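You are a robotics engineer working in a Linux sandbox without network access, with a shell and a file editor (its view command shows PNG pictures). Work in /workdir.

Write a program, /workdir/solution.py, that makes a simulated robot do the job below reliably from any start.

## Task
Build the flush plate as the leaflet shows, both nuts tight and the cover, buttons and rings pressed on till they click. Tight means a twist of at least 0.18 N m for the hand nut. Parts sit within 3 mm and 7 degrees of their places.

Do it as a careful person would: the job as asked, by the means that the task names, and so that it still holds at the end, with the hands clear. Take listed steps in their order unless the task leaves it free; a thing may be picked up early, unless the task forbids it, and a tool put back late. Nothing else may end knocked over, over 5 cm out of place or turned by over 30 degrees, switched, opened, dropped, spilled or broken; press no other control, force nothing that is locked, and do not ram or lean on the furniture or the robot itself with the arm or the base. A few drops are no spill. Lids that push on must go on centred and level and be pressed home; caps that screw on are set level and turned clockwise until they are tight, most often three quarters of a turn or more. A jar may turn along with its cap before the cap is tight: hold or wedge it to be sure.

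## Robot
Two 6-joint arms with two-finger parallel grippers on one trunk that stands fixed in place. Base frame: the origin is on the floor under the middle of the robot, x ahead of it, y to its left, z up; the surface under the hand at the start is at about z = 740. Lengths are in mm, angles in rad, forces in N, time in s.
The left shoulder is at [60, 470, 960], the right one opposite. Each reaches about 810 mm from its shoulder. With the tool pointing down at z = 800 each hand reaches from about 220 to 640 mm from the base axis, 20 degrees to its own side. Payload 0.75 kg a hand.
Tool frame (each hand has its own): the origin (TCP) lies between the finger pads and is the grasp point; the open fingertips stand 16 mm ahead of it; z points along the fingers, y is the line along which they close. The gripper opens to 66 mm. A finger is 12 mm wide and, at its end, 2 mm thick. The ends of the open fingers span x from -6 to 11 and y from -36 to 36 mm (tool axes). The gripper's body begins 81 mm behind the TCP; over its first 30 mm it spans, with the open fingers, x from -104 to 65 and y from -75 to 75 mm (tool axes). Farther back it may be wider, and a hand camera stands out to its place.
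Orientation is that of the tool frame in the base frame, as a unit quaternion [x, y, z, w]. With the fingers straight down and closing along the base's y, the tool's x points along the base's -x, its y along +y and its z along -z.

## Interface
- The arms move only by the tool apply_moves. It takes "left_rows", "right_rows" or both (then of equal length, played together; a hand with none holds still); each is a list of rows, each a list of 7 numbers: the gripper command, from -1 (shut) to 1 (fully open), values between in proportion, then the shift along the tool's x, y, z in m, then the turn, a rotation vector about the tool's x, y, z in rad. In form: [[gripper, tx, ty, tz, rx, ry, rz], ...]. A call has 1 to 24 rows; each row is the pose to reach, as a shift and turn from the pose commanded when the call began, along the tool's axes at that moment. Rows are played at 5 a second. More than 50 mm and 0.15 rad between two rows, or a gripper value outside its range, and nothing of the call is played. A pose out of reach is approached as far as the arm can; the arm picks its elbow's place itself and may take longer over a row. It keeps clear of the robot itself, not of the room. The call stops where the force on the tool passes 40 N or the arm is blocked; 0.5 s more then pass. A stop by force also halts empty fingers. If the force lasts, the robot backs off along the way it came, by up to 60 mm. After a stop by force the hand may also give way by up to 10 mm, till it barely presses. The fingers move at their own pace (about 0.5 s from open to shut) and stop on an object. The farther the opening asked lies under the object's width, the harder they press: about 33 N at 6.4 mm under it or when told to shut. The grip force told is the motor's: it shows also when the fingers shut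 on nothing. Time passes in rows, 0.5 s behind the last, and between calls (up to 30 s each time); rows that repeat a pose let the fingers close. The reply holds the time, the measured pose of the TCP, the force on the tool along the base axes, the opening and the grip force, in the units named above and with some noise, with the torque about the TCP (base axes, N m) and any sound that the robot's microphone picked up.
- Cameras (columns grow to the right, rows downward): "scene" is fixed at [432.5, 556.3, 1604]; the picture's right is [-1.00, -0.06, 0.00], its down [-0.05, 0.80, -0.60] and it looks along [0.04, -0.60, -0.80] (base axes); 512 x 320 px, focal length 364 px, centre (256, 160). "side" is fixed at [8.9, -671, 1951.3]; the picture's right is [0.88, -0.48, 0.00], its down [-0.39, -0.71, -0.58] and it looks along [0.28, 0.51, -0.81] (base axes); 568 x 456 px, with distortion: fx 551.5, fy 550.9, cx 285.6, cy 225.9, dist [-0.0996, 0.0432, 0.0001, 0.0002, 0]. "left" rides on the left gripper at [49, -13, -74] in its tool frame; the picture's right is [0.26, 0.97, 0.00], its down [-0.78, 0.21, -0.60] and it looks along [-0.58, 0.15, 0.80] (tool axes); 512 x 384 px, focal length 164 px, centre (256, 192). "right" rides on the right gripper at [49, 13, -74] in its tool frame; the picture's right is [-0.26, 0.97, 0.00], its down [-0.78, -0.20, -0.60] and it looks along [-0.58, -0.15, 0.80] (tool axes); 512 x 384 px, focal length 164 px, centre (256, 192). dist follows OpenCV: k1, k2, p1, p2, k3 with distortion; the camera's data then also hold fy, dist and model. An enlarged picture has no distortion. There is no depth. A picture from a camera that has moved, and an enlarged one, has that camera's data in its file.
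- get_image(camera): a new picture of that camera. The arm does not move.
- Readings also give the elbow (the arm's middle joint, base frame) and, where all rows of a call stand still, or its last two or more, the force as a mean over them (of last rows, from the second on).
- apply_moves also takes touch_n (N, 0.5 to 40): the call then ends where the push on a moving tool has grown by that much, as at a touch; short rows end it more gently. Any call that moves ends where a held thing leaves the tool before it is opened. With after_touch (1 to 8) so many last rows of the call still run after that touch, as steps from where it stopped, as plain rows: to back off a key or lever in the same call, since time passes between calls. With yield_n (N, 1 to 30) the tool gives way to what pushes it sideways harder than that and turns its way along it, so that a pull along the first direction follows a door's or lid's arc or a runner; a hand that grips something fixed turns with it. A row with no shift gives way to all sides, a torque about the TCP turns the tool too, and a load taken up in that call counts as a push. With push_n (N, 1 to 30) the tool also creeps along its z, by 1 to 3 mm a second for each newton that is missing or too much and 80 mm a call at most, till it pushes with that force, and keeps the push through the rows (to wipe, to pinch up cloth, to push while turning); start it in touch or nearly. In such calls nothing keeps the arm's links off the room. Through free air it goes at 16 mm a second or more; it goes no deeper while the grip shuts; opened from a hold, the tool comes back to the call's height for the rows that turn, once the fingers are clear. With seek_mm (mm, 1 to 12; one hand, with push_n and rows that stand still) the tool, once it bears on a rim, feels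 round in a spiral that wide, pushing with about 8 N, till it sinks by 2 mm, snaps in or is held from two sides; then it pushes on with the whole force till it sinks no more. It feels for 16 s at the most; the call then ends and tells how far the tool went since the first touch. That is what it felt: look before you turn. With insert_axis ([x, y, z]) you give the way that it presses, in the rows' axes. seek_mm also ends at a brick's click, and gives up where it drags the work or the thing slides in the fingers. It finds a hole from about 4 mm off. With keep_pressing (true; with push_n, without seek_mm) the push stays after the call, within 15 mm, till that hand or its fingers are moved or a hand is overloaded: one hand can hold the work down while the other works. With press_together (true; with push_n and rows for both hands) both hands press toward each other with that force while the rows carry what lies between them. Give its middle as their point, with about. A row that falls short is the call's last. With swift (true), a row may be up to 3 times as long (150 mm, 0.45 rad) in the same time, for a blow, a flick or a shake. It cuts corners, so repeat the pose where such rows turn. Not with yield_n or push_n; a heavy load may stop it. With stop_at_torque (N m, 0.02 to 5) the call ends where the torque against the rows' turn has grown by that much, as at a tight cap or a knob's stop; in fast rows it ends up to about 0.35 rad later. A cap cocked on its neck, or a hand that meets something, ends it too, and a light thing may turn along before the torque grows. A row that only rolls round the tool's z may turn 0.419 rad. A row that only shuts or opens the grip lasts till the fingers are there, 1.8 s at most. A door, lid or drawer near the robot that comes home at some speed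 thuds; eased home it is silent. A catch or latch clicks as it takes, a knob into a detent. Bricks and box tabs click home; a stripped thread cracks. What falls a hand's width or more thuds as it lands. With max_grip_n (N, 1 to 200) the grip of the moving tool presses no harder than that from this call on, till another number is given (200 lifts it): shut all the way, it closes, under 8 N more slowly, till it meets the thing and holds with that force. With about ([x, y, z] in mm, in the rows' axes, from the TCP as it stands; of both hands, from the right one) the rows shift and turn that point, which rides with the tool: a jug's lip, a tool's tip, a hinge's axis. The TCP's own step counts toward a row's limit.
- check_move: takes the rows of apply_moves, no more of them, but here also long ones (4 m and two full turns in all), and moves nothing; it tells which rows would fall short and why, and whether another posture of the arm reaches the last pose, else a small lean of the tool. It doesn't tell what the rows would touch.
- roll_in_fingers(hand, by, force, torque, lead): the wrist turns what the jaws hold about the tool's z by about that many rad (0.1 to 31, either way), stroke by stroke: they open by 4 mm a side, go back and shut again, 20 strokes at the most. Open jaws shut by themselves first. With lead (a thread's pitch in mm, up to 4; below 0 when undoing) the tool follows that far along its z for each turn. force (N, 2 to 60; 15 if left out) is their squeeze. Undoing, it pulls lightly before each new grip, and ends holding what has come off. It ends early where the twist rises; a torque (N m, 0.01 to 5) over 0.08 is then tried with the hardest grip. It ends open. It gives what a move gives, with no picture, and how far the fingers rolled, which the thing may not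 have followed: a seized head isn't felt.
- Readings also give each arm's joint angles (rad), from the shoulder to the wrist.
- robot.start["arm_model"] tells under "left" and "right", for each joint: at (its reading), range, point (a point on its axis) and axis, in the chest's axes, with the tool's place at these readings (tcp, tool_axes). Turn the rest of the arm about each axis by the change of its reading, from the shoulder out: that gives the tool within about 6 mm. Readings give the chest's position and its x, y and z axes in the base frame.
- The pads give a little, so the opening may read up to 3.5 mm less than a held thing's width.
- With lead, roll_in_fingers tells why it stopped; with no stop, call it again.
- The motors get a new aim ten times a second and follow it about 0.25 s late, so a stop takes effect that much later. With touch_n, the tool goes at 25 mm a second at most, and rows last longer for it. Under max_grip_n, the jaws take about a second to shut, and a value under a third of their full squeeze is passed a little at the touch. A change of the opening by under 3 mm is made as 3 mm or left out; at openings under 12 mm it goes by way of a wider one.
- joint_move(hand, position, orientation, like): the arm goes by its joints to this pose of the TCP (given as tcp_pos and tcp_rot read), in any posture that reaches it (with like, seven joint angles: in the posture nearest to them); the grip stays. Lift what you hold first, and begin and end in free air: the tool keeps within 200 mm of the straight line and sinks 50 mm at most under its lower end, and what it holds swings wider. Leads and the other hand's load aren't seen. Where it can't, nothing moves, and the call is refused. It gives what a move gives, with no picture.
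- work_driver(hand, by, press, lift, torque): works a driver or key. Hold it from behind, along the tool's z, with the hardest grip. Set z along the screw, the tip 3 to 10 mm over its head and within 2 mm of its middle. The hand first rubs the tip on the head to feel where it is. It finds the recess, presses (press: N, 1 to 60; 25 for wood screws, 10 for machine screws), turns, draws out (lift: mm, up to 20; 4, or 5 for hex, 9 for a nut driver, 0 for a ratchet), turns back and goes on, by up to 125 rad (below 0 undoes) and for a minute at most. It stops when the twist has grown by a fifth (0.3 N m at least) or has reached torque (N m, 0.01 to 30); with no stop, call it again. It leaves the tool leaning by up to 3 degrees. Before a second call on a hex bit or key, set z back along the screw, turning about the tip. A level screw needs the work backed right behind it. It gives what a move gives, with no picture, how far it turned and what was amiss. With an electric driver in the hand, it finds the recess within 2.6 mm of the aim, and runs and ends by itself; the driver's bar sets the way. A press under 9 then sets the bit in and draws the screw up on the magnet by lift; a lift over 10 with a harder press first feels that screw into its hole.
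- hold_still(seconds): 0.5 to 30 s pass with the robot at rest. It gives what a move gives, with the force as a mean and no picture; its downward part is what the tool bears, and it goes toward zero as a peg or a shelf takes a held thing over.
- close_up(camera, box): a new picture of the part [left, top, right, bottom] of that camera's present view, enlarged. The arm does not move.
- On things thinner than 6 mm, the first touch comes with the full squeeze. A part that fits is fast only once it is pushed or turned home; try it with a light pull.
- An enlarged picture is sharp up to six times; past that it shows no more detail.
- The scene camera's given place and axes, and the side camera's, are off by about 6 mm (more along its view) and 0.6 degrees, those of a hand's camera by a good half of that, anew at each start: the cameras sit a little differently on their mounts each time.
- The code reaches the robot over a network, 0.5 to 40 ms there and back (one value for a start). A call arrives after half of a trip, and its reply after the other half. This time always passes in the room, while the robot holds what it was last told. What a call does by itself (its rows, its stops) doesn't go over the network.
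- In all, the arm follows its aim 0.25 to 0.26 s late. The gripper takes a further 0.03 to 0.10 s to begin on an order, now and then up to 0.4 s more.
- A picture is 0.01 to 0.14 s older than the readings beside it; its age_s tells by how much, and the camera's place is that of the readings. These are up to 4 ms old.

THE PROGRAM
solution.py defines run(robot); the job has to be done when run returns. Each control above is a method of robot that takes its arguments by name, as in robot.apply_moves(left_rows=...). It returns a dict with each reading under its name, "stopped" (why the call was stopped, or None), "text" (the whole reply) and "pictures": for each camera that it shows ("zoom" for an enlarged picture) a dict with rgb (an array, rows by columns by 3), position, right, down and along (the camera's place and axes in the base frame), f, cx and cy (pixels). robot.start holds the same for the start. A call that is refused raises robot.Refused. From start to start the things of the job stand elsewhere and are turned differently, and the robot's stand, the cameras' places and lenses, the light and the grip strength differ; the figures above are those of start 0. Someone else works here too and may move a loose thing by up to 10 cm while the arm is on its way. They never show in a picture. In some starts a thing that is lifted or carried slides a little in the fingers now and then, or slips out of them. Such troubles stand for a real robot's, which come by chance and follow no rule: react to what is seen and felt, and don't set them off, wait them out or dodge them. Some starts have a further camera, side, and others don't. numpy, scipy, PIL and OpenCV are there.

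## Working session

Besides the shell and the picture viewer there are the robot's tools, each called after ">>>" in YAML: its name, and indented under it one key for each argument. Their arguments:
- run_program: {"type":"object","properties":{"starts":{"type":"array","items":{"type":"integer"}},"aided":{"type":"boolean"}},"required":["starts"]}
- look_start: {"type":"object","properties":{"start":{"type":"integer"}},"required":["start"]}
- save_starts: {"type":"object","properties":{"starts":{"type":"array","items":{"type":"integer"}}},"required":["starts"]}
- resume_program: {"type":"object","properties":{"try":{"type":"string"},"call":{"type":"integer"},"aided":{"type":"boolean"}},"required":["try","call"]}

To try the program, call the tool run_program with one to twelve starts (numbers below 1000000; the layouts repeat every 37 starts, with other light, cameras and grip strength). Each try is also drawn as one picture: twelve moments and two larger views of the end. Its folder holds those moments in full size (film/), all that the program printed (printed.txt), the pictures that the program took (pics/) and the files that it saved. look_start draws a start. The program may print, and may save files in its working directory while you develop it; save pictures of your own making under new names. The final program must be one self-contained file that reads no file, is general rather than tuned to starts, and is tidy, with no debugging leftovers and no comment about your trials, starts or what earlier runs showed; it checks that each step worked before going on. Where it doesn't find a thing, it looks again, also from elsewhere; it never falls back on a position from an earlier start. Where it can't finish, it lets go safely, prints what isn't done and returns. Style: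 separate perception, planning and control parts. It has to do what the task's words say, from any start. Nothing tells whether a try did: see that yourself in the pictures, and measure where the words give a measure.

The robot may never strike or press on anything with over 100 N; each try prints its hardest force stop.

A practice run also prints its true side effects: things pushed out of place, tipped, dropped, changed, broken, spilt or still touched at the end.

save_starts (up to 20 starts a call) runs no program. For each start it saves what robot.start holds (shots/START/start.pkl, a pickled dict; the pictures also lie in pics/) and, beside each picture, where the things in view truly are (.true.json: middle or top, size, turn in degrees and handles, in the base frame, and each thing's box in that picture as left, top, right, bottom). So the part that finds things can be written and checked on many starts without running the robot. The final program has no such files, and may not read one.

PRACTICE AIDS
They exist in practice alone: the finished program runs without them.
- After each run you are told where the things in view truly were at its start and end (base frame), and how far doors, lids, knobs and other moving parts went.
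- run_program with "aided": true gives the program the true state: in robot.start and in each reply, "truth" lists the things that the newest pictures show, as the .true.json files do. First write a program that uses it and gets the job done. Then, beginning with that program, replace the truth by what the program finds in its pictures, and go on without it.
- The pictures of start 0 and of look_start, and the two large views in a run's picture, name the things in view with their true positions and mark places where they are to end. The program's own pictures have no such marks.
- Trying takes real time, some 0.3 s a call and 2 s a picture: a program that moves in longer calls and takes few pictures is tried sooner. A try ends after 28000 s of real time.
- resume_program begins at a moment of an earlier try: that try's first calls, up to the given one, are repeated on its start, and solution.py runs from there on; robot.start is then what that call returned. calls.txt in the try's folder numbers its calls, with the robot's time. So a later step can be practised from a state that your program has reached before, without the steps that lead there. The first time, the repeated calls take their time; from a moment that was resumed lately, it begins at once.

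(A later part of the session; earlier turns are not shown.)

```bash
cd /workdir; cat src/a_math.py src/b_model.py
```

```text
"""Builds the flush plate with two arms, guided by the hand cameras.

The file has five parts: geometry, models of the things and of the robot, perception, planning
and control. Lengths are in mm, angles in rad. Poses are 4 x 4 matrices. The "work frame" has its
origin under the middle of the back plate, on top of the board, with x toward the wall and z up.
"""
import cv2
import numpy as np
from scipy.ndimage import gaussian_filter1d, maximum_filter
from scipy.spatial import ConvexHull
from scipy.spatial.transform import Rotation

# ======================================================================================
# Geometry
# ======================================================================================

X, Y, Z = np.eye(3)
norm = np.linalg.norm


def unit(v):
    v = np.asarray(v, float)
    return v / np.maximum(norm(v, axis=-1, keepdims=True), 1e-12)


def wrap(angle):
    return (angle + np.pi) % (2 * np.pi) - np.pi


def turn(vector):
    """Rotation matrix of a rotation vector."""
    return cv2.Rodrigues(np.asarray(vector, float))[0]


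def turn_of(rotation):
    return Rotation.from_matrix(rotation).as_rotvec()


def turn_between(a, b):
    """The shortest rotation vector that takes direction a to direction b."""
    axis = np.cross(a, b)
    if norm(axis) < 1e-9:
        axis = np.cross(a, X if abs(a[0]) < 0.9 else Y) * 1e-9
    return unit(axis) * np.arctan2(norm(axis), np.dot(a, b))


def frame(position=(0, 0, 0), rotation=np.eye(3)):
    pose = np.eye(4)
    pose[:3, :3], pose[:3, 3] = rotation, position
    return pose


def level(x, y, z=0.0, yaw=0.0):
    return frame((x, y, z), turn(Z * yaw))


def yaw_of(pose):
    return np.arctan2(pose[1, 0] - pose[0, 1], pose[0, 0] + pose[1, 1])


def tilt_of(pose):
    return np.arccos(np.clip(pose[2, 2], -1, 1))


def inv(pose):
    return frame(-pose[:3, :3].T @ pose[:3, 3], pose[:3, :3].T)


def put(pose, points):
    return np.asarray(points, float) @ pose[:3, :3].T + pose[:3, 3]


def shifted(pose, shift):
    return frame(pose[:3, 3] + shift, pose[:3, :3])


def raised(pose, height):
    return shifted(pose, Z * height)


def nudged(pose, step, centre=None):
    """The pose shifted by step[:3] and turned by step[3:] about a centre (else its origin)."""
    centre = pose[:3, 3] if centre is None else centre
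    rotation = turn(step[3:])
    return frame(rotation @ (pose[:3, 3] - centre) + centre + step[:3], rotation @ pose[:3, :3])


def step_between(a, b):
    """The step for which nudged(a, step) is b."""
    return np.r_[b[:3, 3] - a[:3, 3], turn_of(b[:3, :3] @ a[:3, :3].T)]


def skew(v):
    return np.array([[0, -v[2], v[1]], [v[2], 0, -v[0]], [-v[1], v[0], 0]])


def spread(shift, angle):
    """Covariance of a step with these standard deviations."""
    return np.diag(np.r_[np.ones(3) * shift, np.ones(3) * angle] ** 2)


# ======================================================================================
# Models of the things and of the robot
# ======================================================================================

class Shape:
    """A rigid shape: samples along its edges, for matching pictures, and the solids it fills.

    A sample holds its place, its tangent, the normals of the two faces that meet there, its
    spacing, how well it shows when both faces are seen, and its number along the edge."""

    def __init__(self):
        self.edges, self.walls, self.solids = np.zeros((0, 15)), [], []

    @staticmethod
    def _samples(points, tangent, face_a, face_b, spacing, crease):
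        one = np.ones((len(points), 1))
        return np.hstack([points, tangent * one, face_a * one, face_b * one, spacing * one, crease * one,
                          np.arange(len(points))[:, None]])

    def line(self, p, q, face_a, face_b, crease=1.0):
        p, q = np.array(p, float), np.array(q, float)
        count = 8 * int(np.ceil(norm(q - p) / 12))
        points = p + (q - p) * ((np.arange(count) + 0.5) / count)[:, None]
        self.edges = np.vstack([self.edges, self._samples(points, unit(q - p), unit(face_a), unit(face_b),
                                                          norm(q - p) / count, crease)])
        return self

    def prism(self, corners, bottom, top, which='tsb', crease=1.0):
        """Top, side and bottom edges of an upright prism whose corners run anticlockwise."""
        corners = np.c_[corners, np.zeros(len(corners))]
        for p, q, r in zip(corners, np.roll(corners, -1, 0), np.roll(corners, -2, 0)):
            face = np.cross(q - p, Z)
            if 't' in which:
                self.line(p + Z * top, q + Z * top, face, Z, crease)
            if 'b' in which:
                self.line(p + Z * bottom, q + Z * bottom, face, -Z, crease)
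            if 's' in which:
                self.line(q + Z * bottom, q + Z * top, face, np.cross(r - q, Z), crease)
        return self

    def box(self, low, high, which='', holes=()):
        """A solid box with upright holes (x, y, radius), and those of its edges that are named."""
        (x0, y0, z0), (x1, y1, z1) = low, high = np.sort([low, high], axis=0)
        self.solids.append((np.vstack([np.eye(3), -np.eye(3)]), np.r_[high, -low], None, holes))
        return self.prism([(x0, y0), (x1, y0), (x1, y1), (x0, y1)], z0, z1, which)

    def hull(self, points):
        planes = np.unique(np.round(ConvexHull(points).equations, 6), axis=0)
        self.solids.append((planes[:, :3], -planes[:, 3], None, ()))
        return self

    def tube(self, bore, radius, bottom, top, at=(0, 0)):
        self.solids.append((np.array([Z, -Z]), np.array([top, -bottom]), (*at, radius), [(*at, bore)] * bool(bore)))
        return self

    def lathe(self, profile, at=(0, 0), crease=0.5):
        """Edges of a turned profile of (radius, z) points that has the material on its left."""
        profile = np.array(profile, float)
        way = unit(np.diff(profile, axis=0))
        for (radius, z), before, after in zip(profile[1:], way, way[1:]):
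            count = int(max(32, 2 ** np.ceil(np.log2(8 * radius))))
            angle = np.arange(count) * 2 * np.pi / count
            out = np.c_[np.cos(angle), np.sin(angle), 0 * angle]
            faces = [out * w[1] - Z * w[0] for w in (before, after)]
            self.edges = np.vstack([self.edges, self._samples(out * radius + (*at, z), np.cross(Z, out), *faces,
                                                              2 * np.pi * radius / count, crease)])
        self.walls += [(np.array([*at, 0.0]), p[0], p[1], q[1]) for p, q, w in zip(profile, profile[1:], way)
                       if w[1] > 0.98 and q[1] - p[1] > 2]
        return self

    def samples(self, eye):
        """The edge samples, with the outlines that round walls have as seen from a point."""
        rows = [self.edges]
        for axis, radius, bottom, top in self.walls:
            toward = (eye - axis) * (1, 1, 0)
            if norm(toward) < 1.2 * radius:
                continue
            cosine, toward = radius / norm(toward), unit(toward)
            for side in (-1, 1):
                out = toward * cosine + np.cross(Z, toward) * side * np.sqrt(1 - cosine ** 2)
                heights = bottom + (top - bottom) * (np.arange(16)[:, None] + 0.5) / 16
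                rows.append(self._samples(axis + out * radius + Z * heights, Z, out + 0.2 * toward,
                                          out - 0.2 * toward, (top - bottom) / 16, 1))
        return np.vstack(rows)

    def first_hit(self, origin, rays, graze=0.0):
        """How far unit rays run till they enter a solid and stay in it for more than a graze."""
        def through_circle(x, y, radius):
            offset, flat = origin[:2] - (x, y), rays[:, :2]
            a, b = (flat ** 2).sum(1) + 1e-12, flat @ offset
            square = b * b - a * (offset @ offset - radius ** 2)
            half = np.sqrt(np.maximum(square, 0))
            return np.where(square > 0, (-b - half) / a, np.inf), np.where(square > 0, (half - b) / a, -np.inf)

        nearest = np.full(len(rays), np.inf)
        for normals, levels, circle, holes in self.solids:
            slope = normals @ rays.T
            slope[np.abs(slope) < 1e-9] = 1e-9
            cross = (levels - normals @ origin)[:, None] / slope
            enter, leave = np.where(slope < 0, cross, -np.inf).max(0), np.where(slope > 0, cross, np.inf).min(0)
            if circle:
                a, b = through_circle(*circle)
                enter, leave = np.maximum(enter, a), np.minimum(leave, b)
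            for hole in holes:
                a, b = through_circle(*hole)
                enter = np.where((a <= enter + graze) & (b > enter), b, enter)
            nearest = np.where((leave > enter + graze) & (enter > 0), np.minimum(nearest, enter), nearest)
        return nearest

    def distance(self, points):
        """A lower bound on the distance of points from the solids; negative inside."""
        nearest = np.full(len(points), np.inf)
        for normals, levels, circle, holes in self.solids:
            away = (normals @ points.T - levels[:, None]).max(0)
            if circle:
                away = np.maximum(away, np.hypot(*(points[:, :2] - circle[:2]).T) - circle[2])
            for x, y, radius in holes:
                away = np.maximum(away, radius - np.hypot(*(points[:, :2] - (x, y)).T))
            nearest = np.minimum(nearest, away)
        return nearest


class Body:
    def __init__(self, shape, pose=None):
        self.shape, self.pose = shape, np.eye(4) if pose is None else pose


# The back plate and what goes on it. Heights count from the board.
PLATE_TOP, POST_TOP, SOCKET_TOP, STUD_TOP = 7.0, 41.0, 17.0, 33.0
PITCH = 42.0  # studs (along x), sockets and cover holes (along y) lie this far from the middle
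COUNTER = -9.0
BOARD = np.array([[-160.0, -340.0], [220.0, 320.0]])


def plate_shape():
    shape = Shape().box((-61, -94, 0), (61, 94, PLATE_TOP), 't')
    for a in (-1, 1):
        for b in (-1, 1):
            shape.box((a * 51, b * 84, PLATE_TOP), (a * 61, b * 94, POST_TOP), 'ts')
        shape.lathe([(15, PLATE_TOP), (10, PLATE_TOP), (10, SOCKET_TOP - 0.7), (9.3, SOCKET_TOP), (7, SOCKET_TOP),
                     (6.3, SOCKET_TOP - 0.7), (6.3, PLATE_TOP)], (0, a * PITCH))
        shape.tube(6.3, 10, PLATE_TOP, SOCKET_TOP, (0, a * PITCH))
        shape.lathe([(3, PLATE_TOP), (3, STUD_TOP), (0, STUD_TOP)], (a * PITCH, 0))
        shape.tube(0, 3, PLATE_TOP, STUD_TOP, (a * PITCH, 0))
    return shape


def board_shape():
    """The board with the leaflet that leans on it."""
    shape = Shape().box((*BOARD[0], COUNTER), (*BOARD[1], 0), 't')
    low, high = [[np.array([103.3 + 0.26 * z, y, z]) for y in (-280, 140)] for z in (2, 296)]
    face = (-1, 0, 0.26)
    shape.line(*low, face, -Z).line(low[0], high[0], face, -Y).line(low[1], high[1], face, Y)
    return shape.hull(low + high + [(215, y, 0) for y in (-280, 140)])


def fixtures_shape():
    """The wooden holders on the board."""
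    shape = Shape()
    for a in (-1, 1):
        for b in (-1, 1):
            shape.box((a * 33, b * 72, 0), (a * 71, b * 103, 8))
        shape.box((117, 240 + a * 17, 0), (153, 240 + a * 27, 10))
    for x, y, radius in ((-35, 155, 12), (-35, 217, 12), (-35, 277, 6), (-97, 277, 6), (-97, 217, 3), (-97, 155, 3),
                         (-100, -151, 5.5), (-100, -224, 5.5)):
        shape.tube(0, radius, 0, 10, (x, y))
    return shape


def room_shape():
    """The counter, the wall and the row of toiletries beside the board."""
    shape = Shape().box((-175, -1200, -100), (230, 1200, COUNTER)).box((220, -1200, -100), (400, 1200, 900))
    return shape.box((-116, -420, COUNTER), (30, -372, 14)).box((55, -420, COUNTER), (112, -372, 65))


def brace_shape():
    half = [(54, -13), (54, 13), (16, 13), (16, 64), (-16, 64), (-16, 13)]
    shape = Shape().prism(half + [(-x, -y) for x, y in half], 0, 10, crease=0.5)
    wide, narrow = [(0, a * PITCH, 10.5) for a in (-1, 1)], [(a * PITCH, 0, 3.5) for a in (-1, 1)]
    for x, y, radius in wide + narrow:
        shape.lathe([(radius + 2, 10), (radius, 10), (radius, 0), (radius + 2, 0)], (x, y), 0.7)
    return shape.box((-16, -64, 0), (16, 64, 10), holes=wide).box((-54, -13, 0), (54, 13, 10), holes=narrow)


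COVER_HOLES = [(0, PITCH, 26.8), (0, -PITCH, 20.9)]


def cover_shape():
    shape = Shape().prism([(-65, -98), (65, -98), (65, 98), (-65, 98)], 0, 37)
    for x, y, radius in COVER_HOLES:
        shape.lathe([(radius + 5, 37), (radius, 37), (radius, 33), (radius + 5, 33)], (x, y), 1)
    for a in (-1, 1):
        shape.box((a * 62, -98, 0), (a * 65, 98, 37)).box((-65, a * 95, 0), (65, a * 98, 37))
    return shape.box((-65, -98, 33), (65, 98, 37), holes=COVER_HOLES)


def rod_shape():
    return Shape().lathe([(0, 0), (5, 0), (6, 1), (6, 33), (5, 34), (0, 34)]).tube(0, 6, 0, 34)


def spring_shape():
    shape = Shape().lathe([(7.6, 7), (7.6, 0.6), (8.8, 0.6), (8.8, 13.4), (7.6, 13.4), (7.6, 7)], crease=0)
    return shape.tube(7.6, 8.8, 0.6, 13.4)


def nut_shape():
    shape = Shape().lathe([(0, 0), (8, 0), (8, 6), (13.3, 6), (14.05, 6.8), (14.05, 16), (13.1, 17), (4.4, 17),
                           (3.4, 16), (3.4, 0)])
    return shape.tube(3.4, 14, 6, 17).tube(3.4, 8, 0, 6)


def button_shape(radius):
    edge = radius + 0.15
    shape = Shape().lathe([(0, 0), (10, 0), (10, 10), (edge - 1.3, 10), (edge, 11.3), (edge, 22.5),
                           (edge - 1.55, 24), (0, 24)])
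    return shape.tube(0, radius, 10, 24).tube(0, 10, 0, 10)


def ring_shape(radius):
    bore, spigot = radius - 5.8, radius - 3
    shape = Shape().lathe([(bore, 5), (bore, 0.7), (bore + 0.7, 0), (spigot, 0), (spigot, 5), (radius - 0.7, 5),
                           (radius, 5.6), (radius, 10.15), (radius - 0.8, 11), (bore + 0.8, 11), (bore, 10.15), (bore, 5)])
    return shape.tube(bore, radius, 5, 11).tube(bore, spigot, 0, 5)


def finger_corners(gap, side):
    """Corners of a finger's cross-sections, from its tip to its root, in the tool frame."""
    sections = [(16, -2.4, 7.6, -0.1, 1.7), (-24, -16.6, 15.5, 3.95, 20), (-48, -25, 27, 5, 36), (-85, -30, 27, 5, 36)]
    return np.array([[(x, side * (gap / 2 + y), z) for x, y in ((x1, y0), (x1, y1), (x0, y1), (x0, y0))]
                     for z, x0, x1, y0, y1 in sections])


def fingers_shape(gap):
    shape = Shape()
    for side in (-1, 1):
        corners = finger_corners(gap, side)
        tip, base = corners[:2]
        faces = np.cross(np.roll(tip, -1, 0) - tip, base - tip)
        faces *= np.sign(((tip - corners[:2].mean((0, 1))) * faces).sum(1))[:, None]
        for k in range(4):
            shape.line(tip[k], tip[(k + 1) % 4], faces[k], Z, 0.5).line(tip[k], base[k], faces[k - 1], faces[k], 0.5)
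        shape.hull(corners[:2].reshape(-1, 3)).hull(corners[1:].reshape(-1, 3))
    return shape


def box_points(low, high, spacing):
    grid = np.meshgrid(*[np.linspace(a, b, int((b - a) / spacing) + 2) for a, b in zip(low, high)])
    points = np.stack(grid, -1).reshape(-1, 3)
    return points[(np.isclose(points, low) | np.isclose(points, high)).any(1)]


HAND_POINTS = np.vstack([box_points((-32, -77, -100), (32, 77, -66), 12), box_points((30, -30, -105), (66, 30, -70), 12),
                         box_points((-116, -24, -140), (-40, 24, -92), 16), box_points((-40, -36, -235), (36, 36, -100), 24)])


def tool_points(gap):
    """Points on the hand and on its fingers, in the tool frame."""
    points = [HAND_POINTS]
    for side in (-1, 1):
        corners = finger_corners(gap, side)
        for lower, upper, rings in zip(corners, corners[1:3], (10, 4)):
            for along in np.arange(rings) / rings:
                ring = lower + (upper - lower) * along
                points += [ring + (np.roll(ring, 1, 0) - ring) * k / 3 for k in range(3)]
    return np.vstack(points)


class Kind:
    """What is known of a kind of part.

    `pinches` are the places where it can be taken: x, y, the heading along the pads, the width
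    between them and a cost. The fingertips reach down to the height `tips` on it. `spins` are the
    turns about its axis that leave it alike."""

    def __init__(self, shape, radius, height, tips, pinches=None, spins=None):
        self.shape, self.radius, self.height, self.tips = shape, radius, height, tips
        self.round = pinches is None
        self.pinches = pinches or [(0, 0, 0, 2 * radius, 0)]
        self.spins = spins or np.arange(24) * np.pi / 12


def both_ways(pinches):
    return [(x, y, heading + back, width, cost) for x, y, heading, width, cost in pinches for back in (0, np.pi)]


BRACE = Kind(brace_shape(), 66, 10, 1.5, spins=[0, np.pi], pinches=both_ways(
    [(-x, 0, 0, 26, x / 60) for x in (32, 44)] + [(0, y, np.pi / 2, 32, y / 60) for y in (29, 42, 55)]))
COVER = Kind(cover_shape(), 118, 37, 25, spins=[0], pinches=both_ways(
    [(0, -3, 0, 37, 0), (0, -80.5, 0, 36, 1.5), (0, 83.5, 0, 30, 1.5),
     (-43, -PITCH, np.pi / 2, 45, 2), (-46, PITCH, np.pi / 2, 39, 2)]))
NUT = Kind(nut_shape(), 13.6, 17, 4)
ROD = Kind(rod_shape(), 6, 34, 17)
SPRING = Kind(spring_shape(), 9, 14, 2.5)
LARGE_BUTTON, SMALL_BUTTON = [Kind(button_shape(radius), radius, 24, 13) for radius in (23, 17)]
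LARGE_RING, SMALL_RING = [Kind(ring_shape(radius), radius, 11, 2) for radius in (29.6, 23.65)]


class Part(Body):
    """A loose part: where it is believed to be, and where it belongs."""

    def __init__(self, name, kind, seat, entry):
        super().__init__(kind.shape)
        self.name, self.kind, self.seat = name, kind, seat
        self.entry = raised(seat, entry - seat[2, 3])  # where it first meets what takes it
        self.pose = None

    def corners(self, pose=None):
        reach = self.kind.radius * (1 if self.kind.round else 0.8)
        return put(self.pose if pose is None else pose,
                   [(x, y, z) for x in (-reach, reach) for y in (-reach, reach) for z in (0, self.kind.height)])


def parts_list():
    """The parts in the leaflet's order."""
    return [Part('cross brace', BRACE, level(0, 0, 8), STUD_TOP),
            Part('far hand nut', NUT, level(PITCH, 0, 18), STUD_TOP),
            Part('near hand nut', NUT, level(-PITCH, 0, 18), STUD_TOP),
            Part('red push rod', ROD, level(0, PITCH, PLATE_TOP), SOCKET_TOP),
            Part('blue push rod', ROD, level(0, -PITCH, PLATE_TOP), SOCKET_TOP),
            Part('spring on the red rod', SPRING, level(0, PITCH, SOCKET_TOP), 41),
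            Part('spring on the blue rod', SPRING, level(0, -PITCH, SOCKET_TOP), 41),
            Part('cover plate', COVER, level(0, 0, 8), POST_TOP),
            Part('large flush button', LARGE_BUTTON, level(0, PITCH, 31), 41),
            Part('small flush button', SMALL_BUTTON, level(0, -PITCH, 31), 41),
            Part('large trim ring', LARGE_RING, level(0, PITCH, 40), 55),
            Part('small trim ring', SMALL_RING, level(0, -PITCH, 40), 55)]
```

```bash
cd /workdir; cat src/c_kin.py src/d_see.py
```

```text
class Linkage:
    """Closed-form kinematics of one arm, in the base frame.

    The joints are: waist, shoulder, elbow, forearm roll, wrist pitch and hand roll. All are zero
    with the arm stretched out level along x; the pitches count downward."""

    TOOL = np.array([[0.0, 0, 1], [0, 1, 0], [-1, 0, 0]])

    def __init__(self, model, chest):
        self.used = [k for k, (low, high) in enumerate(model['range']) if high > low]
        points, tcp = np.array(model['point']) + chest, np.array(model['tcp']) + chest
        self.shoulder = points[1]
        self.upper = norm(points[3] - points[1])
        self.fore = norm(points[5] - points[3])
        self.hand = norm(tcp - points[5])
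        q = self.inverse(frame(tcp, np.transpose(model['tool_axes'])))
        self.sign = np.sign((self.chain(q)[2] * np.array(model['axis'])[self.used]).sum(1))
        self.zero = q - self.sign * np.array(model['at'])[self.used]
        self.low, self.high = np.sort(self.sign * np.array(model['range'])[self.used].T + self.zero, axis=0)

    def chain(self, q):
        """The tool's pose, and a point on and the direction of each joint's axis."""
        rotation, point, points, axes = np.eye(3), self.shoulder, [], []
        for angle, axis, length in zip(q, (Z, Y, Y, X, Y, X), (0, self.upper, self.fore, 0, self.hand, 0)):
            points.append(point)
            axes.append(rotation @ axis)
            rotation = rotation @ turn(axis * angle)
            point = point + rotation[:, 0] * length
        return frame(point, rotation @ self.TOOL), np.array(points), np.array(axes)

    def forward(self, q):
        return self.chain(q)[0]

    def jacobian(self, q, point=None):
        """Step of the tool, about a point that rides with it, per turn of each joint."""
        pose, points, axes = self.chain(q)
        point = pose[:3, 3] if point is None else point
        return np.vstack([np.cross(axes, point - points).T, axes.T])

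    def stretch(self, pose):
        """Distance from the shoulder to the wrist."""
        return norm(pose[..., :3, 3] - pose[..., :3, 2] * self.hand - self.shoulder, axis=-1)

    def inverse(self, pose):
        x, y, z = pose[:3, 3] - pose[:3, 2] * self.hand - self.shoulder
        cosine = (x * x + y * y + z * z - self.upper ** 2 - self.fore ** 2) / (2 * self.upper * self.fore)
        waist, elbow = np.arctan2(y, x), np.arccos(np.clip(cosine, -1, 0.999))
        shoulder = -np.arctan2(z, np.hypot(x, y)) - np.arctan2(self.fore * np.sin(elbow),
                                                               self.upper + self.fore * np.cos(elbow))
        r = (turn(Z * waist) @ turn(Y * (shoulder + elbow))).T @ pose[:3, :3] @ self.TOOL.T
        return np.array([waist, shoulder, elbow, np.arctan2(r[1, 0], -r[2, 0]),
                         np.arccos(np.clip(r[0, 0], -1, 1)), np.arctan2(r[0, 1], r[0, 2])])

    def fuse(self, pose, angles):
        """Joint angles that agree best with a reading of the tool's pose and of the joints."""
        q = self.sign * np.array(angles)[self.used] + self.zero
        weight = np.r_[[1 / 0.06] * 3, [1 / 0.0006] * 3]
        rows = np.vstack([self.jacobian(q) * weight[:, None], np.eye(6) / 0.0008])
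        misfit = np.r_[step_between(self.forward(q), pose) * weight, np.zeros(6)]
        return q + np.linalg.lstsq(rows, misfit, rcond=None)[0]


def pointing(heading, tilt):
    """Tool orientation: the fingers close level and lean toward the heading by the tilt."""
    return turn(Z * heading) @ turn(-Y * tilt) @ np.diag([-1.0, 1, -1])


# ======================================================================================
# Perception
# ======================================================================================

class Picture:
    """A picture with its pinhole camera. `told` is the camera's pose as the robot gives it."""

    def __init__(self, data):
        left, _, right = np.linalg.svd(np.transpose([data['right'], data['down'], data['along']]))
        self.told = frame(data['position'], left @ right)
        self.pose = self.told
        self.rgb = data['rgb'].astype(np.float32)
        self.focal, self.centre = data['f'], np.array([data['cx'], data['cy']]) - 0.5
        self.size = np.array(self.rgb.shape[1::-1])
        self._edge_maps = {}

    def project(self, points):
        """Pixels and depths of points."""
        local = put(inv(self.pose), points)
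        return local[..., :2] / np.maximum(local[..., 2:], 1e-3) * self.focal + self.centre, local[..., 2]

    def inside(self, pixels, margin=3):
        return ((pixels > margin) & (pixels < self.size - 1 - margin)).all(-1)

    def flow(self, points, centre):
        """How the pixels of points move per step of those points about a centre."""
        axes, local = self.pose[:3, :3].T, put(inv(self.pose), points)
        shift = (axes[:2] - (local[:, :2] / local[:, 2:])[:, :, None] * axes[2]) * (self.focal / local[:, 2, None, None])
        return np.concatenate([shift, np.cross((points - centre)[:, None], shift)], 2)

    def edge_map(self, blur):
        """Edge strength, levelled out, as a vector of twice the edge normal's angle."""
        if blur not in self._edge_maps:
            scale = max(0.8, blur / 3)
            smooth = cv2.GaussianBlur(np.log(self.rgb + 24), (0, 0), scale)
            across, down = cv2.Sobel(smooth, cv2.CV_32F, 1, 0) / 8, cv2.Sobel(smooth, cv2.CV_32F, 0, 1) / 8
            xx, yy, xy = [(a * b) @ np.ones(3, np.float32) for a, b in ((across, across), (down, down), (across, down))]
            levelled = np.dstack([xx - yy, 2 * xy]) / (xx + yy + (0.06 / scale) ** 2)[..., None]
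            self._edge_maps[blur] = cv2.GaussianBlur(levelled, (0, 0), blur * 0.7)
        return self._edge_maps[blur]

    def find_edges(self, pixels, normals, reach):
        """Offset along its normal of the best edge near each pixel, and trust in it (0 to 1)."""
        half = int(np.ceil(2 * (reach + 3)))
        offsets = np.arange(-half, half + 1) * 0.5
        line, along = pixels[:, None] + offsets[:, None] * normals[:, None], normals[:, None, ::-1] * (-1, 1)
        profile = np.mean([lookup(self.rgb, line + k * along, cv2.BORDER_REPLICATE) for k in range(-2, 3)], axis=0)
        slope = 2 * norm(gaussian_filter1d(profile, 1.4, axis=1, order=1), axis=2) / (profile.mean((1, 2))[:, None] + 30)
        before, here, after = slope[:, :-2], slope[:, 1:-1], slope[:, 2:]
        offsets = offsets[1:-1]
        merit = np.sqrt(here) * np.exp(-0.7 * (offsets / reach) ** 2) * ((here >= before) & (here > after)
                                                                         & (np.abs(offsets) <= reach))
        best = np.arange(len(pixels)), merit.argmax(1)
        before, here, after, found = before[best], here[best], after[best], merit[best] > 0
        fine = 0.25 * (before - after) / np.minimum(before - 2 * here + after, -1e-9)
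        return (offsets[best[1]] + fine) * found, found * here ** 2 / (here ** 2 + 0.04 ** 2)


def lookup(image, pixels, border=cv2.BORDER_CONSTANT):
    """Interpolated values of an image at a two-dimensional array of pixels."""
    return cv2.remap(image, np.asarray(pixels, np.float32), None, cv2.INTER_LINEAR, borderMode=border)


def in_sight(eye, points, bodies, own=None):
    """Which points no body hides. The points may lie on the surface of the body `own`."""
    rays, free = unit(points - eye), np.ones(len(points), bool)
    for body in bodies:
        back = inv(body.pose)
        hit = body.shape.first_hit(put(back, eye), rays @ back[:3, :3].T, 1.2 if body is own else 0)
        free &= hit > norm(points - eye, axis=1) - 1.5
    return free


class Outline:
    """The samples of some bodies' edges that a picture should show, about `spacing` pixels apart."""

    def __init__(self, picture, bodies, screens=(), spacing=4.0):
        eye, parts = picture.pose[:3, 3], []
        for body in bodies:
            local_eye = put(inv(body.pose), eye)
            samples = body.shape.samples(local_eye)
            a, b = [((local_eye - samples[:, :3]) * samples[:, k:k + 3]).sum(1) > 0 for k in (6, 9)]
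            weights = np.where(a & b, samples[:, 13], a | b)
            points = put(body.pose, samples[:, :3])
            pixels, depth = picture.project(points)
            tangent = (picture.project(points + 0.01 * samples[:, 3:6] @ body.pose[:3, :3].T)[0] - pixels) * 100
            length = norm(tangent, axis=1) + 1e-9
            every = 2 ** np.clip(np.round(np.log2(spacing / (length * samples[:, 12]))), 0, 8)
            keep = np.flatnonzero((weights > 0) & (depth > 15) & picture.inside(pixels)
                                  & (samples[:, 14] % every == every // 2) & (length * depth > 0.25 * picture.focal))
            if len(keep):
                keep = keep[in_sight(eye, points[keep], [*bodies, *screens], body)]
            parts.append((points[keep], pixels[keep], unit(tangent[keep, ::-1] * (1, -1)), weights[keep],
                          picture.focal / depth[keep]))
        self.picture = picture
        self.points, self.pixels, self.normals, self.weights, self.scale = map(np.concatenate, zip(*parts))

    def agreement(self, pixels, blur):
        """For each set of pixels (sets x samples x 2), the sum of the edges that fit the samples."""
        x, y = self.normals.T
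        wanted = (np.c_[x * x - y * y, 2 * x * y] * self.weights[:, None]).astype(np.float32).ravel()
        return np.concatenate([lookup(self.picture.edge_map(blur), some).reshape(len(some), -1) @ wanted
                               for some in np.array_split(pixels, len(pixels) // 2000 + 1)])


class Match:
    """Lays the edges of bodies on those in pictures, by one step of them all about a centre.

    `cov` is the covariance of that step beforehand. `riders` move along and `screens` stay; both
    only hide edges. Afterwards `step` is the best step, `information` its inverse covariance as
    the pictures alone give it, `share` the part of the visible edges that was found and `count`
    the number of samples."""

    def __init__(self, pictures, bodies, cov, centre, screens=(), riders=()):
        self.pictures, self.bodies, self.riders, self.screens = pictures, bodies, riders, list(screens)
        self.centre, self.cov = np.array(centre, float), cov + np.eye(6) * 1e-12
        self.step, self.information, self.share, self.count = np.zeros(6), np.zeros((6, 6)), 0.0, 0
        for shrink in (1.0, 0.35):
            self._search(np.linalg.cholesky(self.cov) * shrink)
        for width in (10, 6, 4, 4):
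            self._refine(width)

    def moved(self, pose):
        return nudged(pose, self.step, self.centre)

    def _outlines(self, spacing):
        bodies, riders = [[Body(b.shape, self.moved(b.pose)) for b in group] for group in (self.bodies, self.riders)]
        outlines = [Outline(picture, bodies, riders + self.screens, spacing) for picture in self.pictures]
        return [(o, o.picture.flow(o.points, self.centre + self.step[:3])) for o in outlines if len(o.points) > 5]

    def _search(self, root):
        """Random search that narrows down while the edge maps sharpen."""
        views = [(o, (flow @ root).astype(np.float32)) for o, flow in self._outlines(7)]
        sways = [np.sqrt((flow ** 2).sum((1, 2)).mean()) for _, flow in views]
        if not views or max(sways) < 2:
            return
        rng, mean, width, best = np.random.default_rng(0), np.zeros(6), np.eye(6), np.zeros((1, 6))
        for sharpening in (3, 4.5, 6, 9, 13):
            tries = np.vstack([best, mean + rng.standard_normal((1000, 6)) @ width.T]).astype(np.float32)
            score = 0
            for (outline, flow), sway in zip(views, sways):
                blur = 1.5 * 2 ** (np.clip(np.round(2 * np.log2(sway / sharpening / 1.5)), 0, 5) / 2)
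                pixels = (tries @ flow.reshape(-1, 6).T).reshape(len(tries), -1, 2) + outline.pixels.astype(np.float32)
                score = score + outline.agreement(pixels, blur)
            best = tries[np.argsort(0.004 * abs(score.max()) * (tries ** 2).sum(1) - score)[:30]]
            mean, width = best[:10].mean(0), np.linalg.cholesky(np.cov(best.T) * 1.2 + 1e-4 * np.eye(6))
        self.step = self.step + root @ best[0]

    def _refine(self, width):
        """Robust least squares on the nearest edges, within `width` times their usual misfit."""
        rows = []
        for outline, flow in self._outlines(4):
            usual = np.hypot(0.35, 0.1 * np.median(outline.scale))
            offsets, trust = outline.picture.find_edges(outline.pixels, outline.normals, width * usual)
            rows.append((np.einsum('ni,nij->nj', outline.normals, flow) / usual, offsets / usual, trust, outline.weights))
        if not rows:
            return
        slopes, offsets, trust, weights = map(np.concatenate, zip(*rows))
        prior, change = np.linalg.inv(self.cov), np.zeros(6)
        for _ in range(6):
            misfit = offsets - slopes @ change
            # Neighbouring samples err alike, so each counts for a fifth.
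            pull = slopes.T * (0.2 * weights * trust / (1 + (3.5 * misfit / width) ** 2) ** 2)
            change = np.linalg.solve(pull @ slopes + prior, pull @ offsets - prior @ self.step)
        self.step, self.information, self.count = self.step + change, pull @ slopes, len(misfit)
        self.share = ((np.abs(misfit) < 1.7) * trust * weights).sum() / weights.sum()

    @property
    def cov_after(self):
        return np.linalg.inv(self.information + np.linalg.inv(self.cov))


def board_places(pictures, bodies, height):
    """Likely poses of the work frame in the base frame, the best first, from far pictures."""
    xs, ys, yaws = np.arange(300, 700, 8.0), np.arange(-260, 260, 8.0), np.radians(np.arange(-12, 13, 3))
    places = np.stack(np.meshgrid(xs, ys, [height], indexing='ij'), -1).reshape(-1, 1, 3)
    middle, score = places.mean((0, 1)), np.zeros((len(yaws), len(places)))
    for picture, blur in pictures:
        for k, yaw in enumerate(yaws):
            picture.pose = picture.told
            outline = Outline(picture, [Body(b.shape, level(*middle, yaw) @ b.pose) for b in bodies], spacing=8)
            if len(outline.points):
                score[k] += outline.agreement(picture.project(outline.points - middle + places)[0], blur)
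    score = score.reshape(len(yaws), len(xs), len(ys))
    peaks = np.argwhere(score == maximum_filter(score, (5, 7, 7)))
    peaks = peaks[np.argsort(-score[tuple(peaks.T)])]
    return [(level(xs[i], ys[j], height, yaws[k]), score[k, i, j]) for k, i, j in peaks[:5]]


class Calibration:
    """Where one hand truly is in the work frame, learnt from where its camera is found to be.

    The unknowns are the work frame's place and turn (4), an offset of each joint (6) and the
    error of the camera's mount (6). What they leave over varies smoothly with the posture."""

    LEFT_OVER, JITTER, REACH = spread(0.8, 0.005), spread(0.15, 0.0007), 0.4

    def __init__(self, link, place, mount, mount_cov):
        self.link, self.mount = link, mount
        self.guess = np.r_[place[:3, 3], yaw_of(place), np.zeros(12)]
        self.prior = np.diag(np.r_[14, 14, 2, 0.03, [0.03] * 6, np.zeros(6)] ** 2)
        self.prior[10:, 10:] = mount_cov
        self.values, self.sights = self.guess, []
        self.postures, self.slopes = np.zeros((0, 6)), np.zeros((0, 16))
        self.pulls, self.inverse = np.zeros((0, 6)), np.zeros((0, 0))

    @property
    def base(self):
        """The base frame in the work frame."""
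        return inv(level(*self.values[:4]))

    @property
    def camera_in_tool(self):
        return nudged(self.mount, self.values[10:])

    def _nominal(self, q):
        """The camera's pose by the unknowns alone, and its slopes in them."""
        base, q = self.base, q + self.values[4:10]
        tool = self.link.forward(q)
        camera = tool @ self.camera_in_tool
        axes, tool_axes = np.kron(np.eye(2), base[:3, :3]), np.kron(np.eye(2), tool[:3, :3])
        place = -np.c_[np.eye(6)[:, :3], np.r_[np.cross(Z, camera[:3, 3] - self.values[:3]), Z]]
        return base @ camera, axes @ np.hstack([place, self.link.jacobian(q, camera[:3, 3]), tool_axes])

    def _likeness(self, q):
        return np.exp(-0.5 * ((self.postures - q) ** 2).sum(1) / self.REACH ** 2)

    def camera(self, q):
        nominal = self.base @ self.link.forward(q + self.values[4:10]) @ self.camera_in_tool
        return nudged(nominal, self.LEFT_OVER @ (self._likeness(q) @ self.pulls))

    def camera_cov(self, q):
        slopes = self._nominal(q)[1]
        shared = slopes @ self.prior @ self.slopes.T + np.kron(self._likeness(q), self.LEFT_OVER)
        return slopes @ self.prior @ slopes.T + self.LEFT_OVER + self.JITTER - shared @ self.inverse @ shared.T

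    def tool(self, q):
        return self.camera(q) @ inv(self.camera_in_tool)

    def true_joints(self, tool):
        return self.link.inverse(inv(self.base) @ tool)

    def joints(self, tool, rounds=2):
        """The joint readings at which the tool has this pose."""
        q = self.true_joints(tool) - self.values[4:10]
        for _ in range(rounds):
            q = self.true_joints(tool @ inv(self.tool(q)) @ self.base @ self.link.forward(q + self.values[4:10]))
            q = q - self.values[4:10]
        return q

    def learn(self, q, camera, information):
        """Takes in that the camera was found at this pose while the joints read q."""
        self.sights.append((q, camera, np.linalg.inv(information + np.linalg.inv(spread(50, 0.3))) + self.JITTER))
        if len(self.sights) > 36:
            postures = np.array([sight[0] for sight in self.sights])
            del self.sights[np.argmin([norm(postures[k + 1:] - postures[k], axis=1).min() for k in range(32)])]
        self.postures = np.array([sight[0] for sight in self.sights])
        noise = np.kron([self._likeness(posture) for posture in self.postures], self.LEFT_OVER)
        for k, sight in enumerate(self.sights):
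            noise[6 * k:6 * k + 6, 6 * k:6 * k + 6] += sight[2]
        for _ in range(3 if len(self.sights) < 8 else 1):
            poses, slopes = zip(*[self._nominal(posture) for posture in self.postures])
            self.slopes = np.vstack(slopes)
            misfit = np.concatenate([step_between(pose, sight[1]) for pose, sight in zip(poses, self.sights)])
            self.inverse = np.linalg.inv(self.slopes @ self.prior @ self.slopes.T + noise)
            pulls = self.inverse @ (misfit + self.slopes @ (self.values - self.guess))
            self.values, self.pulls = self.guess + self.prior @ self.slopes.T @ pulls, pulls.reshape(-1, 6)
```

```bash
cd /workdir; cat src/e_plan.py src/f_arm.py
```

```text
# ======================================================================================
# Planning
# ======================================================================================

PINCH = np.array([2.6, 0, 10])  # the middle of the pads' ends, in the tool frame
LONGEST_STRETCH = 596.0
TRAVEL_HEIGHT = 80.0  # of the fingertips and of what they hold
STROKE_STEP = 0.135  # turn round a nut in one row
TRAVEL_STEP = np.array([0.06, 0.06, 0.1, 0.12, 0.12, 0.13])  # of each joint in one row


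class Grip:
    """A way to hold a part: the tool's pose in the part's frame, and the width between the pads."""

    def __init__(self, kind, pinch, tilt):
        x, y, heading, self.width, cost = pinch
        rotation = pointing(heading, tilt)
        height = kind.tips + 6 * np.cos(tilt) + 5 * abs(np.sin(tilt))
        self.tool = frame((x, y, height) - rotation @ PINCH, rotation)
        self.tilt, self.cost = tilt, cost + 2.5 * tilt ** 2
        self.opening = min(self.width + 14, 66)


def grips(kind):
    return [Grip(kind, pinch, tilt) for pinch in kind.pinches for tilt in np.radians(np.arange(-10, 51, 5))]


def clearance(points, bodies):
    """For each point, its least distance from the bodies."""
    return np.min([body.shape.distance(put(inv(body.pose), points)) for body in bodies], axis=0)


def room_for_tool(poses, gap, bodies):
    """The least room that the hand has at these poses, after an allowance that grows up the hand."""
    local = tool_points(gap)
    allowance = 0.07 * norm(local - PINCH, axis=1).clip(10, 150) - 0.7
    points = np.vstack([put(pose, local) for pose in poses])
    return (clearance(points, bodies).reshape(len(poses), -1) - allowance).min()


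def strain(calibration, tool, force=0.0):
    """How hard it is for an arm to work at a pose, pressing down; infinite where it cannot."""
    link = calibration.link
    stretch = link.stretch(inv(calibration.base) @ tool)
    if not 200 < stretch < LONGEST_STRETCH:
        return np.inf
    q = calibration.true_joints(tool) - calibration.values[4:10]
    q[1] += 0.0055 * force
    if (q < link.low + 0.06).any() or (q > link.high - 0.03).any() or abs(q[3]) > 1.5 or q[4] < 0.25:
        return np.inf
    return (max(stretch - 545, 0) / 42) ** 2 + 0.15 * q[3] ** 2 + 0.12 * q[5] ** 2


def best_tool(calibration, tools, gap, bodies, limit=np.inf, force=0.0):
    """The cost and the best of some tool poses, each of which is to be reached from above."""
    best = limit, None
    for cost, k in sorted((strain(calibration, tool, force), k) for k, tool in enumerate(tools)):
        if cost >= best[0]:
            break
        room = room_for_tool([raised(tools[k], height) for height in (0, 12, 30)], gap, bodies)
        cost += 2 * max(0, 1 - room / 2) ** 2
        if room > 0 and cost < best[0]:
            best = cost, tools[k]
    return best if best[1] is not None else (np.inf, None)


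def spun(kind, pose, tool_in_part):
    """The tool poses for all the turns of a part that come to the same."""
    return [pose @ level(0, 0, 0, spin) @ tool_in_part for spin in kind.spins]


class Move:
    """One arm takes a part with a grip and sets it down elsewhere."""

    def __init__(self, arm, grip, take, cost):
        self.arm, self.grip, self.take, self.cost = arm, grip, take, cost


def plan_move(arms, kind, source, target, bodies):
    """The best move of a part from one pose to another, or None."""
    options = []
    for arm in arms:
        for grip in grips(kind):
            ends = [spun(kind, pose, grip.tool) for pose in (source, target)]
            least = grip.cost + sum(min(strain(arm.calibration, tool) for tool in tools) for tools in ends)
            options.append((least, len(options), arm, grip, ends))
    best = None
    for least, _, arm, grip, (takes, sets) in sorted(options):
        if least >= (best.cost if best else np.inf):
            break
        take_cost, take = best_tool(arm.calibration, takes, grip.opening, bodies + [Body(kind.shape, source)])
        if take is not None:
            cost = grip.cost + take_cost + best_tool(arm.calibration, sets, grip.width + 8, bodies)[0]
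            if cost < (best.cost if best else np.inf):
                best = Move(arm, grip, take, cost)
    return best


def within_reach(calibration, pose, stretch=585):
    """The pose, drawn toward the shoulder as far as the arm would be stretched more than that."""
    wrist = pose[:3, 3] - pose[:3, 2] * calibration.link.hand - put(calibration.base, calibration.link.shoulder)
    return shifted(pose, -unit(wrist) * max(0, norm(wrist) - stretch))


def route(calibration, start, goal, points, bodies):
    """Joint postures that take the hand up, across and down. `points` ride with the tool."""
    def room(postures):
        return [clearance(put(calibration.tool(q), points), bodies).min() for q in postures]

    ends = [within_reach(calibration, raised(pose, max(0, TRAVEL_HEIGHT - put(pose, points)[:, 2].min())), 592)
            for pose in (start, goal)]
    best = None
    for back in (0, 30, 60, 100, 150):
        aside = [within_reach(calibration, shifted(end, (-back, 0, back / 3))) for end in ends] if back else []
        stops = [calibration.joints(pose, 1) for pose in (start, ends[0], *aside, ends[1], goal)]
        legs = [np.linspace(a, b, int(np.abs((b - a) / TRAVEL_STEP).max()) + 2)[1:] for a, b in zip(stops, stops[1:])]
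        lack = min(25, *room([stops[1], stops[-2]])) - min(room(np.vstack(legs[1:-1])))
        if best is None or lack < best[0]:
            best = lack, np.vstack(legs)
        if lack < 3:
            break
    return best[1]


def plan_strokes(arm, nut, bodies):
    """The cost and the tool poses of the best clockwise stroke round a nut at this pose."""
    shoulder = put(arm.calibration.base, arm.link.shoulder)
    headings = np.arctan2(*(nut[:3, 3] - shoulder)[1::-1]) - np.arange(-12, 13) * STROKE_STEP
    best = np.inf, None
    for tilt in np.radians(np.arange(0, 51, 5)):
        tools = [level(*nut[:3, 3], heading) @ Grip(NUT, NUT.pinches[0], tilt).tool for heading in headings]
        strains = np.array([strain(arm.calibration, tool) for tool in tools])
        for k in np.flatnonzero(np.isfinite(strains)):
            if room_for_tool([tools[k]], 2 * NUT.radius + 14, bodies) < 0.5:
                strains[k] = np.inf
        for first in range(len(tools)):
            for last in range(first + 5, len(tools) + 1):
                cost = 40 / (last - first - 1) + 4 * tilt ** 2 + strains[first:last].max()
                if cost < best[0]:
                    best = cost, tools[first:last]
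    return best


# ======================================================================================
# Control
# ======================================================================================

class Arm:
    """One arm with its hand and camera. Poses are true poses of the tool in the work frame."""

    SAG = np.array([0, 10, 0, 0, 0, 0]) / 1000  # how far a joint gives under the arm's weight
    PLAY = np.array([2.0, 15.5, 2.8, 2, 1.5, 2.5]) / 1000  # how far a joint's order leads before it moves
    STEP = np.array([0.5, 0.5, 0.8, 1.2, 1.2, 1.5]) / 1000  # the least turn that is worth an order
    STIFFNESS = np.array([43, 265, 227, 78, 37, 10.4]) * 1000  # N mm per rad
    OPEN = 66.0

    def __init__(self, robot, side):
        self.robot, self.side, start = robot, side, robot.start
        model, chest = start['arm_model'][side], np.round(np.array(start['chest position']) / 5) * 5
        self.link = Linkage(model, chest)
        self.aim = self.link.forward(self.link.inverse(frame(model['tcp'] + chest, np.transpose(model['tool_axes']))))
        self.blank = Picture(start['pictures'][side])
        self.told_mount = inv(self.aim) @ self.blank.told
        self._read(start)
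        self.order, self.slack, self.opening = self.q, self.SAG, self.OPEN
        self.calibration = None

    def _read(self, reply):
        side = self.side
        self.told = frame(reply[side + '_tcp_pos'], Rotation.from_quat(reply[side + '_tcp_rot']).as_matrix())
        self.q = self.link.fuse(self.told, reply[side + '_joint angles'])
        self.force, self.torque = np.array(reply[side + '_force']), np.array(reply[side + '_ft_torque'])
        self.gap, self.squeeze = reply[side + '_finger_gap'], reply[side + '_grip_force']
        self.reply = reply
        for k in reply:
            if 'sound' in k and reply[k]: print('   SOUND', k, reply[k])

    @property
    def pose(self):
        return self.calibration.tool(self.q)

    def send(self, orders, **options):
        """Plays joint orders, a row each or more. Tells whether they ran to their end."""
        poses, last = [], self.aim
        for order in orders:
            step = step_between(last, self.link.forward(np.clip(order, self.link.low + 0.01, self.link.high - 0.01)))
            count = int(max(norm(step[:3]) / 48, norm(step[3:]) / 0.145)) + 1
            poses += [nudged(last, step * (k + 1) / count) for k in range(count)]
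            last = poses[-1]
        for first in range(0, len(poses), 24):
            steps = [inv(self.aim) @ pose for pose in poses[first:first + 24]]
            rows = [[float(v) for v in (2 * self.opening / self.OPEN - 1, *s[:3, 3] / 1000, *turn_of(s[:3, :3]))]
                    for s in steps]
            self._read(self.robot.apply_moves(**{self.side + '_rows': rows}, **options))
            self.aim, self.order = poses[first + len(rows) - 1], np.clip(orders[-1], self.link.low + 0.01, self.link.high - 0.01)
            if self.reply['stopped']:
                self.aim, self.order, self.slack = self.told, self.q, self.SAG
                print('STOP', self.reply['stopped'])
                return False
        return True

    def follow(self, postures, rest=0, opening=None, afresh=True, **options):
        """Goes through joint postures, and takes up each joint's play where it turns round.

        With an opening, the fingers move first. Unless it starts afresh, the orders keep what
        they lead the joints by."""
        start, orders = self.q, []
        if afresh:
            self.slack = np.clip(self.order - start + self.SAG, -self.PLAY, self.PLAY)
        if opening is not None:
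            self.opening, orders = opening, [self.order]
        first = start - self.SAG + self.slack if afresh else self.order
        at, order, slack = start, first, self.slack
        for posture in postures:
            moves = np.abs(posture - at) > self.STEP
            taut = np.where(moves, np.sign(posture - at) * self.PLAY, slack)
            order = order + moves * (posture - at) + taut - slack
            at, slack = np.where(moves, posture, at), taut
            orders.append(order)
        if not self.send(orders + orders[-1:] * rest, **options):
            return False
        felt = np.clip(self.slack + (self.order - first) - (self.q - start), -self.PLAY, self.PLAY)
        self.slack = np.where(np.abs(at - start) > 0.015, slack, felt)
        return True

    def postures(self, goals, pace):
        """Postures along straight lines through the goals, about `pace` mm apart."""
        last, postures = self.pose, []
        for goal in goals:
            step = step_between(last, goal)
            count = int(max(norm(step[:3]), 300 * norm(step[3:])) / pace) + 1
            postures += [self.calibration.joints(nudged(last, step * (k + 1) / count), 1) for k in range(count)]
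            last = goal
        return postures

    def go(self, *goals, pace=28, **options):
        return self.follow(self.postures(goals, pace), **options)

    def set_gap(self, opening, **options):
        self.opening = float(np.clip(opening, 0, self.OPEN))
        self.send([self.order] * 3, **options)

    def miss(self, goal, point=np.zeros(3)):
        """How far a point of the tool is above its goal, and the step that it would still be off
        if the shoulder alone, the least precise joint, took it to that height."""
        pose = self.pose
        at, error = put(pose, point), np.r_[put(goal, point) - put(pose, point), step_between(pose, goal)[3:]]
        arc = self.jacobian(at)[:, 1]
        return -error[2], error - arc * error[2] / arc[2]

    def jacobian(self, at):
        base = self.calibration.base
        true = self.q + self.calibration.values[4:10]
        return np.kron(np.eye(2), base[:3, :3]) @ self.link.jacobian(true, put(inv(base), at))

    def trim(self, goal, point=np.zeros(3), drop=0.0, gain=0.8, rows=1, **options):
        """Corrects part of what the tool is off its goal, and lowers it along the shoulder's arc."""
        error, jacobian = self.miss(goal, point)[1], self.jacobian(put(self.pose, point))
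        error[3:] -= np.clip(error[3:], (-0.008, -0.008, 0), (0.008, 0.008, 0))
        change = np.linalg.solve(jacobian, gain * error)
        change[1] -= drop / jacobian[2, 1]
        if drop >= 0 and -0.012 < change[1] < 0:
            change[1] = 0
        return self.follow([self.q + change * (k + 1) / rows for k in range(rows)], afresh=False, **options)

    def lean(self, force, point):
        """What the orders must lead by for a point of the tool to press down with a force."""
        return -force * self.jacobian(put(self.pose, point))[2] / self.STIFFNESS

    def bear(self, postures, force, point, **options):
        """Goes through postures while a point of the tool presses down."""
        self.slack = self.PLAY * (0, 1, 0, 0, 0, 0)
        lead = self.slack - self.SAG + self.lean(1, point) * np.reshape(force, (-1, 1))
        return self.send(list(np.array(postures) + lead), **options)

    def rub(self, goal, point, width, force=3.0):
        """Slides a point of the tool in a spiral round its goal, under a light push."""
        jacobian = self.jacobian(put(goal, point))
        across = unit(jacobian[:3, 0])  # the waist is soft, so friction takes more of this way
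        rows, offsets = 18, []
        for k in range(rows):
            radius = width * min(1, (k + 2) / (rows - 4))
            offsets.append(np.cross(across, Z) * radius * np.cos(k) + across * (radius + 2.5) * np.sin(k))
        middle = self.calibration.joints(goal)
        return self.bear([middle + np.linalg.solve(jacobian, np.r_[offset, 0, 0, 0])
                          for offset in [0 * Z, *offsets, 0 * Z, 0 * Z]], force, point)

    def snap(self, around=None):
        """A picture of the hand camera, or an enlarged one that holds the given points."""
        if around is None:
            picture = Picture(self.robot.get_image(camera=self.side)['pictures'][self.side])
        else:
            wide = self.blank
            wide.pose = self.calibration.camera(self.q)
            pixels = np.clip(wide.project(around)[0], 0, wide.size)
            half = wide.size / 2 * np.clip(((np.ptp(pixels, axis=0) + 12) / wide.size).max(), 1 / 6, 0.9)
            middle = np.clip((pixels.min(0) + pixels.max(0)) / 2, half, wide.size - half)
            box = [int(round(v)) for v in (*(middle - half), *(middle + half))]
            picture = Picture(self.robot.close_up(camera=self.side, box=box)['pictures']['zoom'])
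        self.q = self.link.inverse(picture.told @ inv(self.told_mount))
        picture.pose = self.calibration.camera(self.q)
        return picture
```

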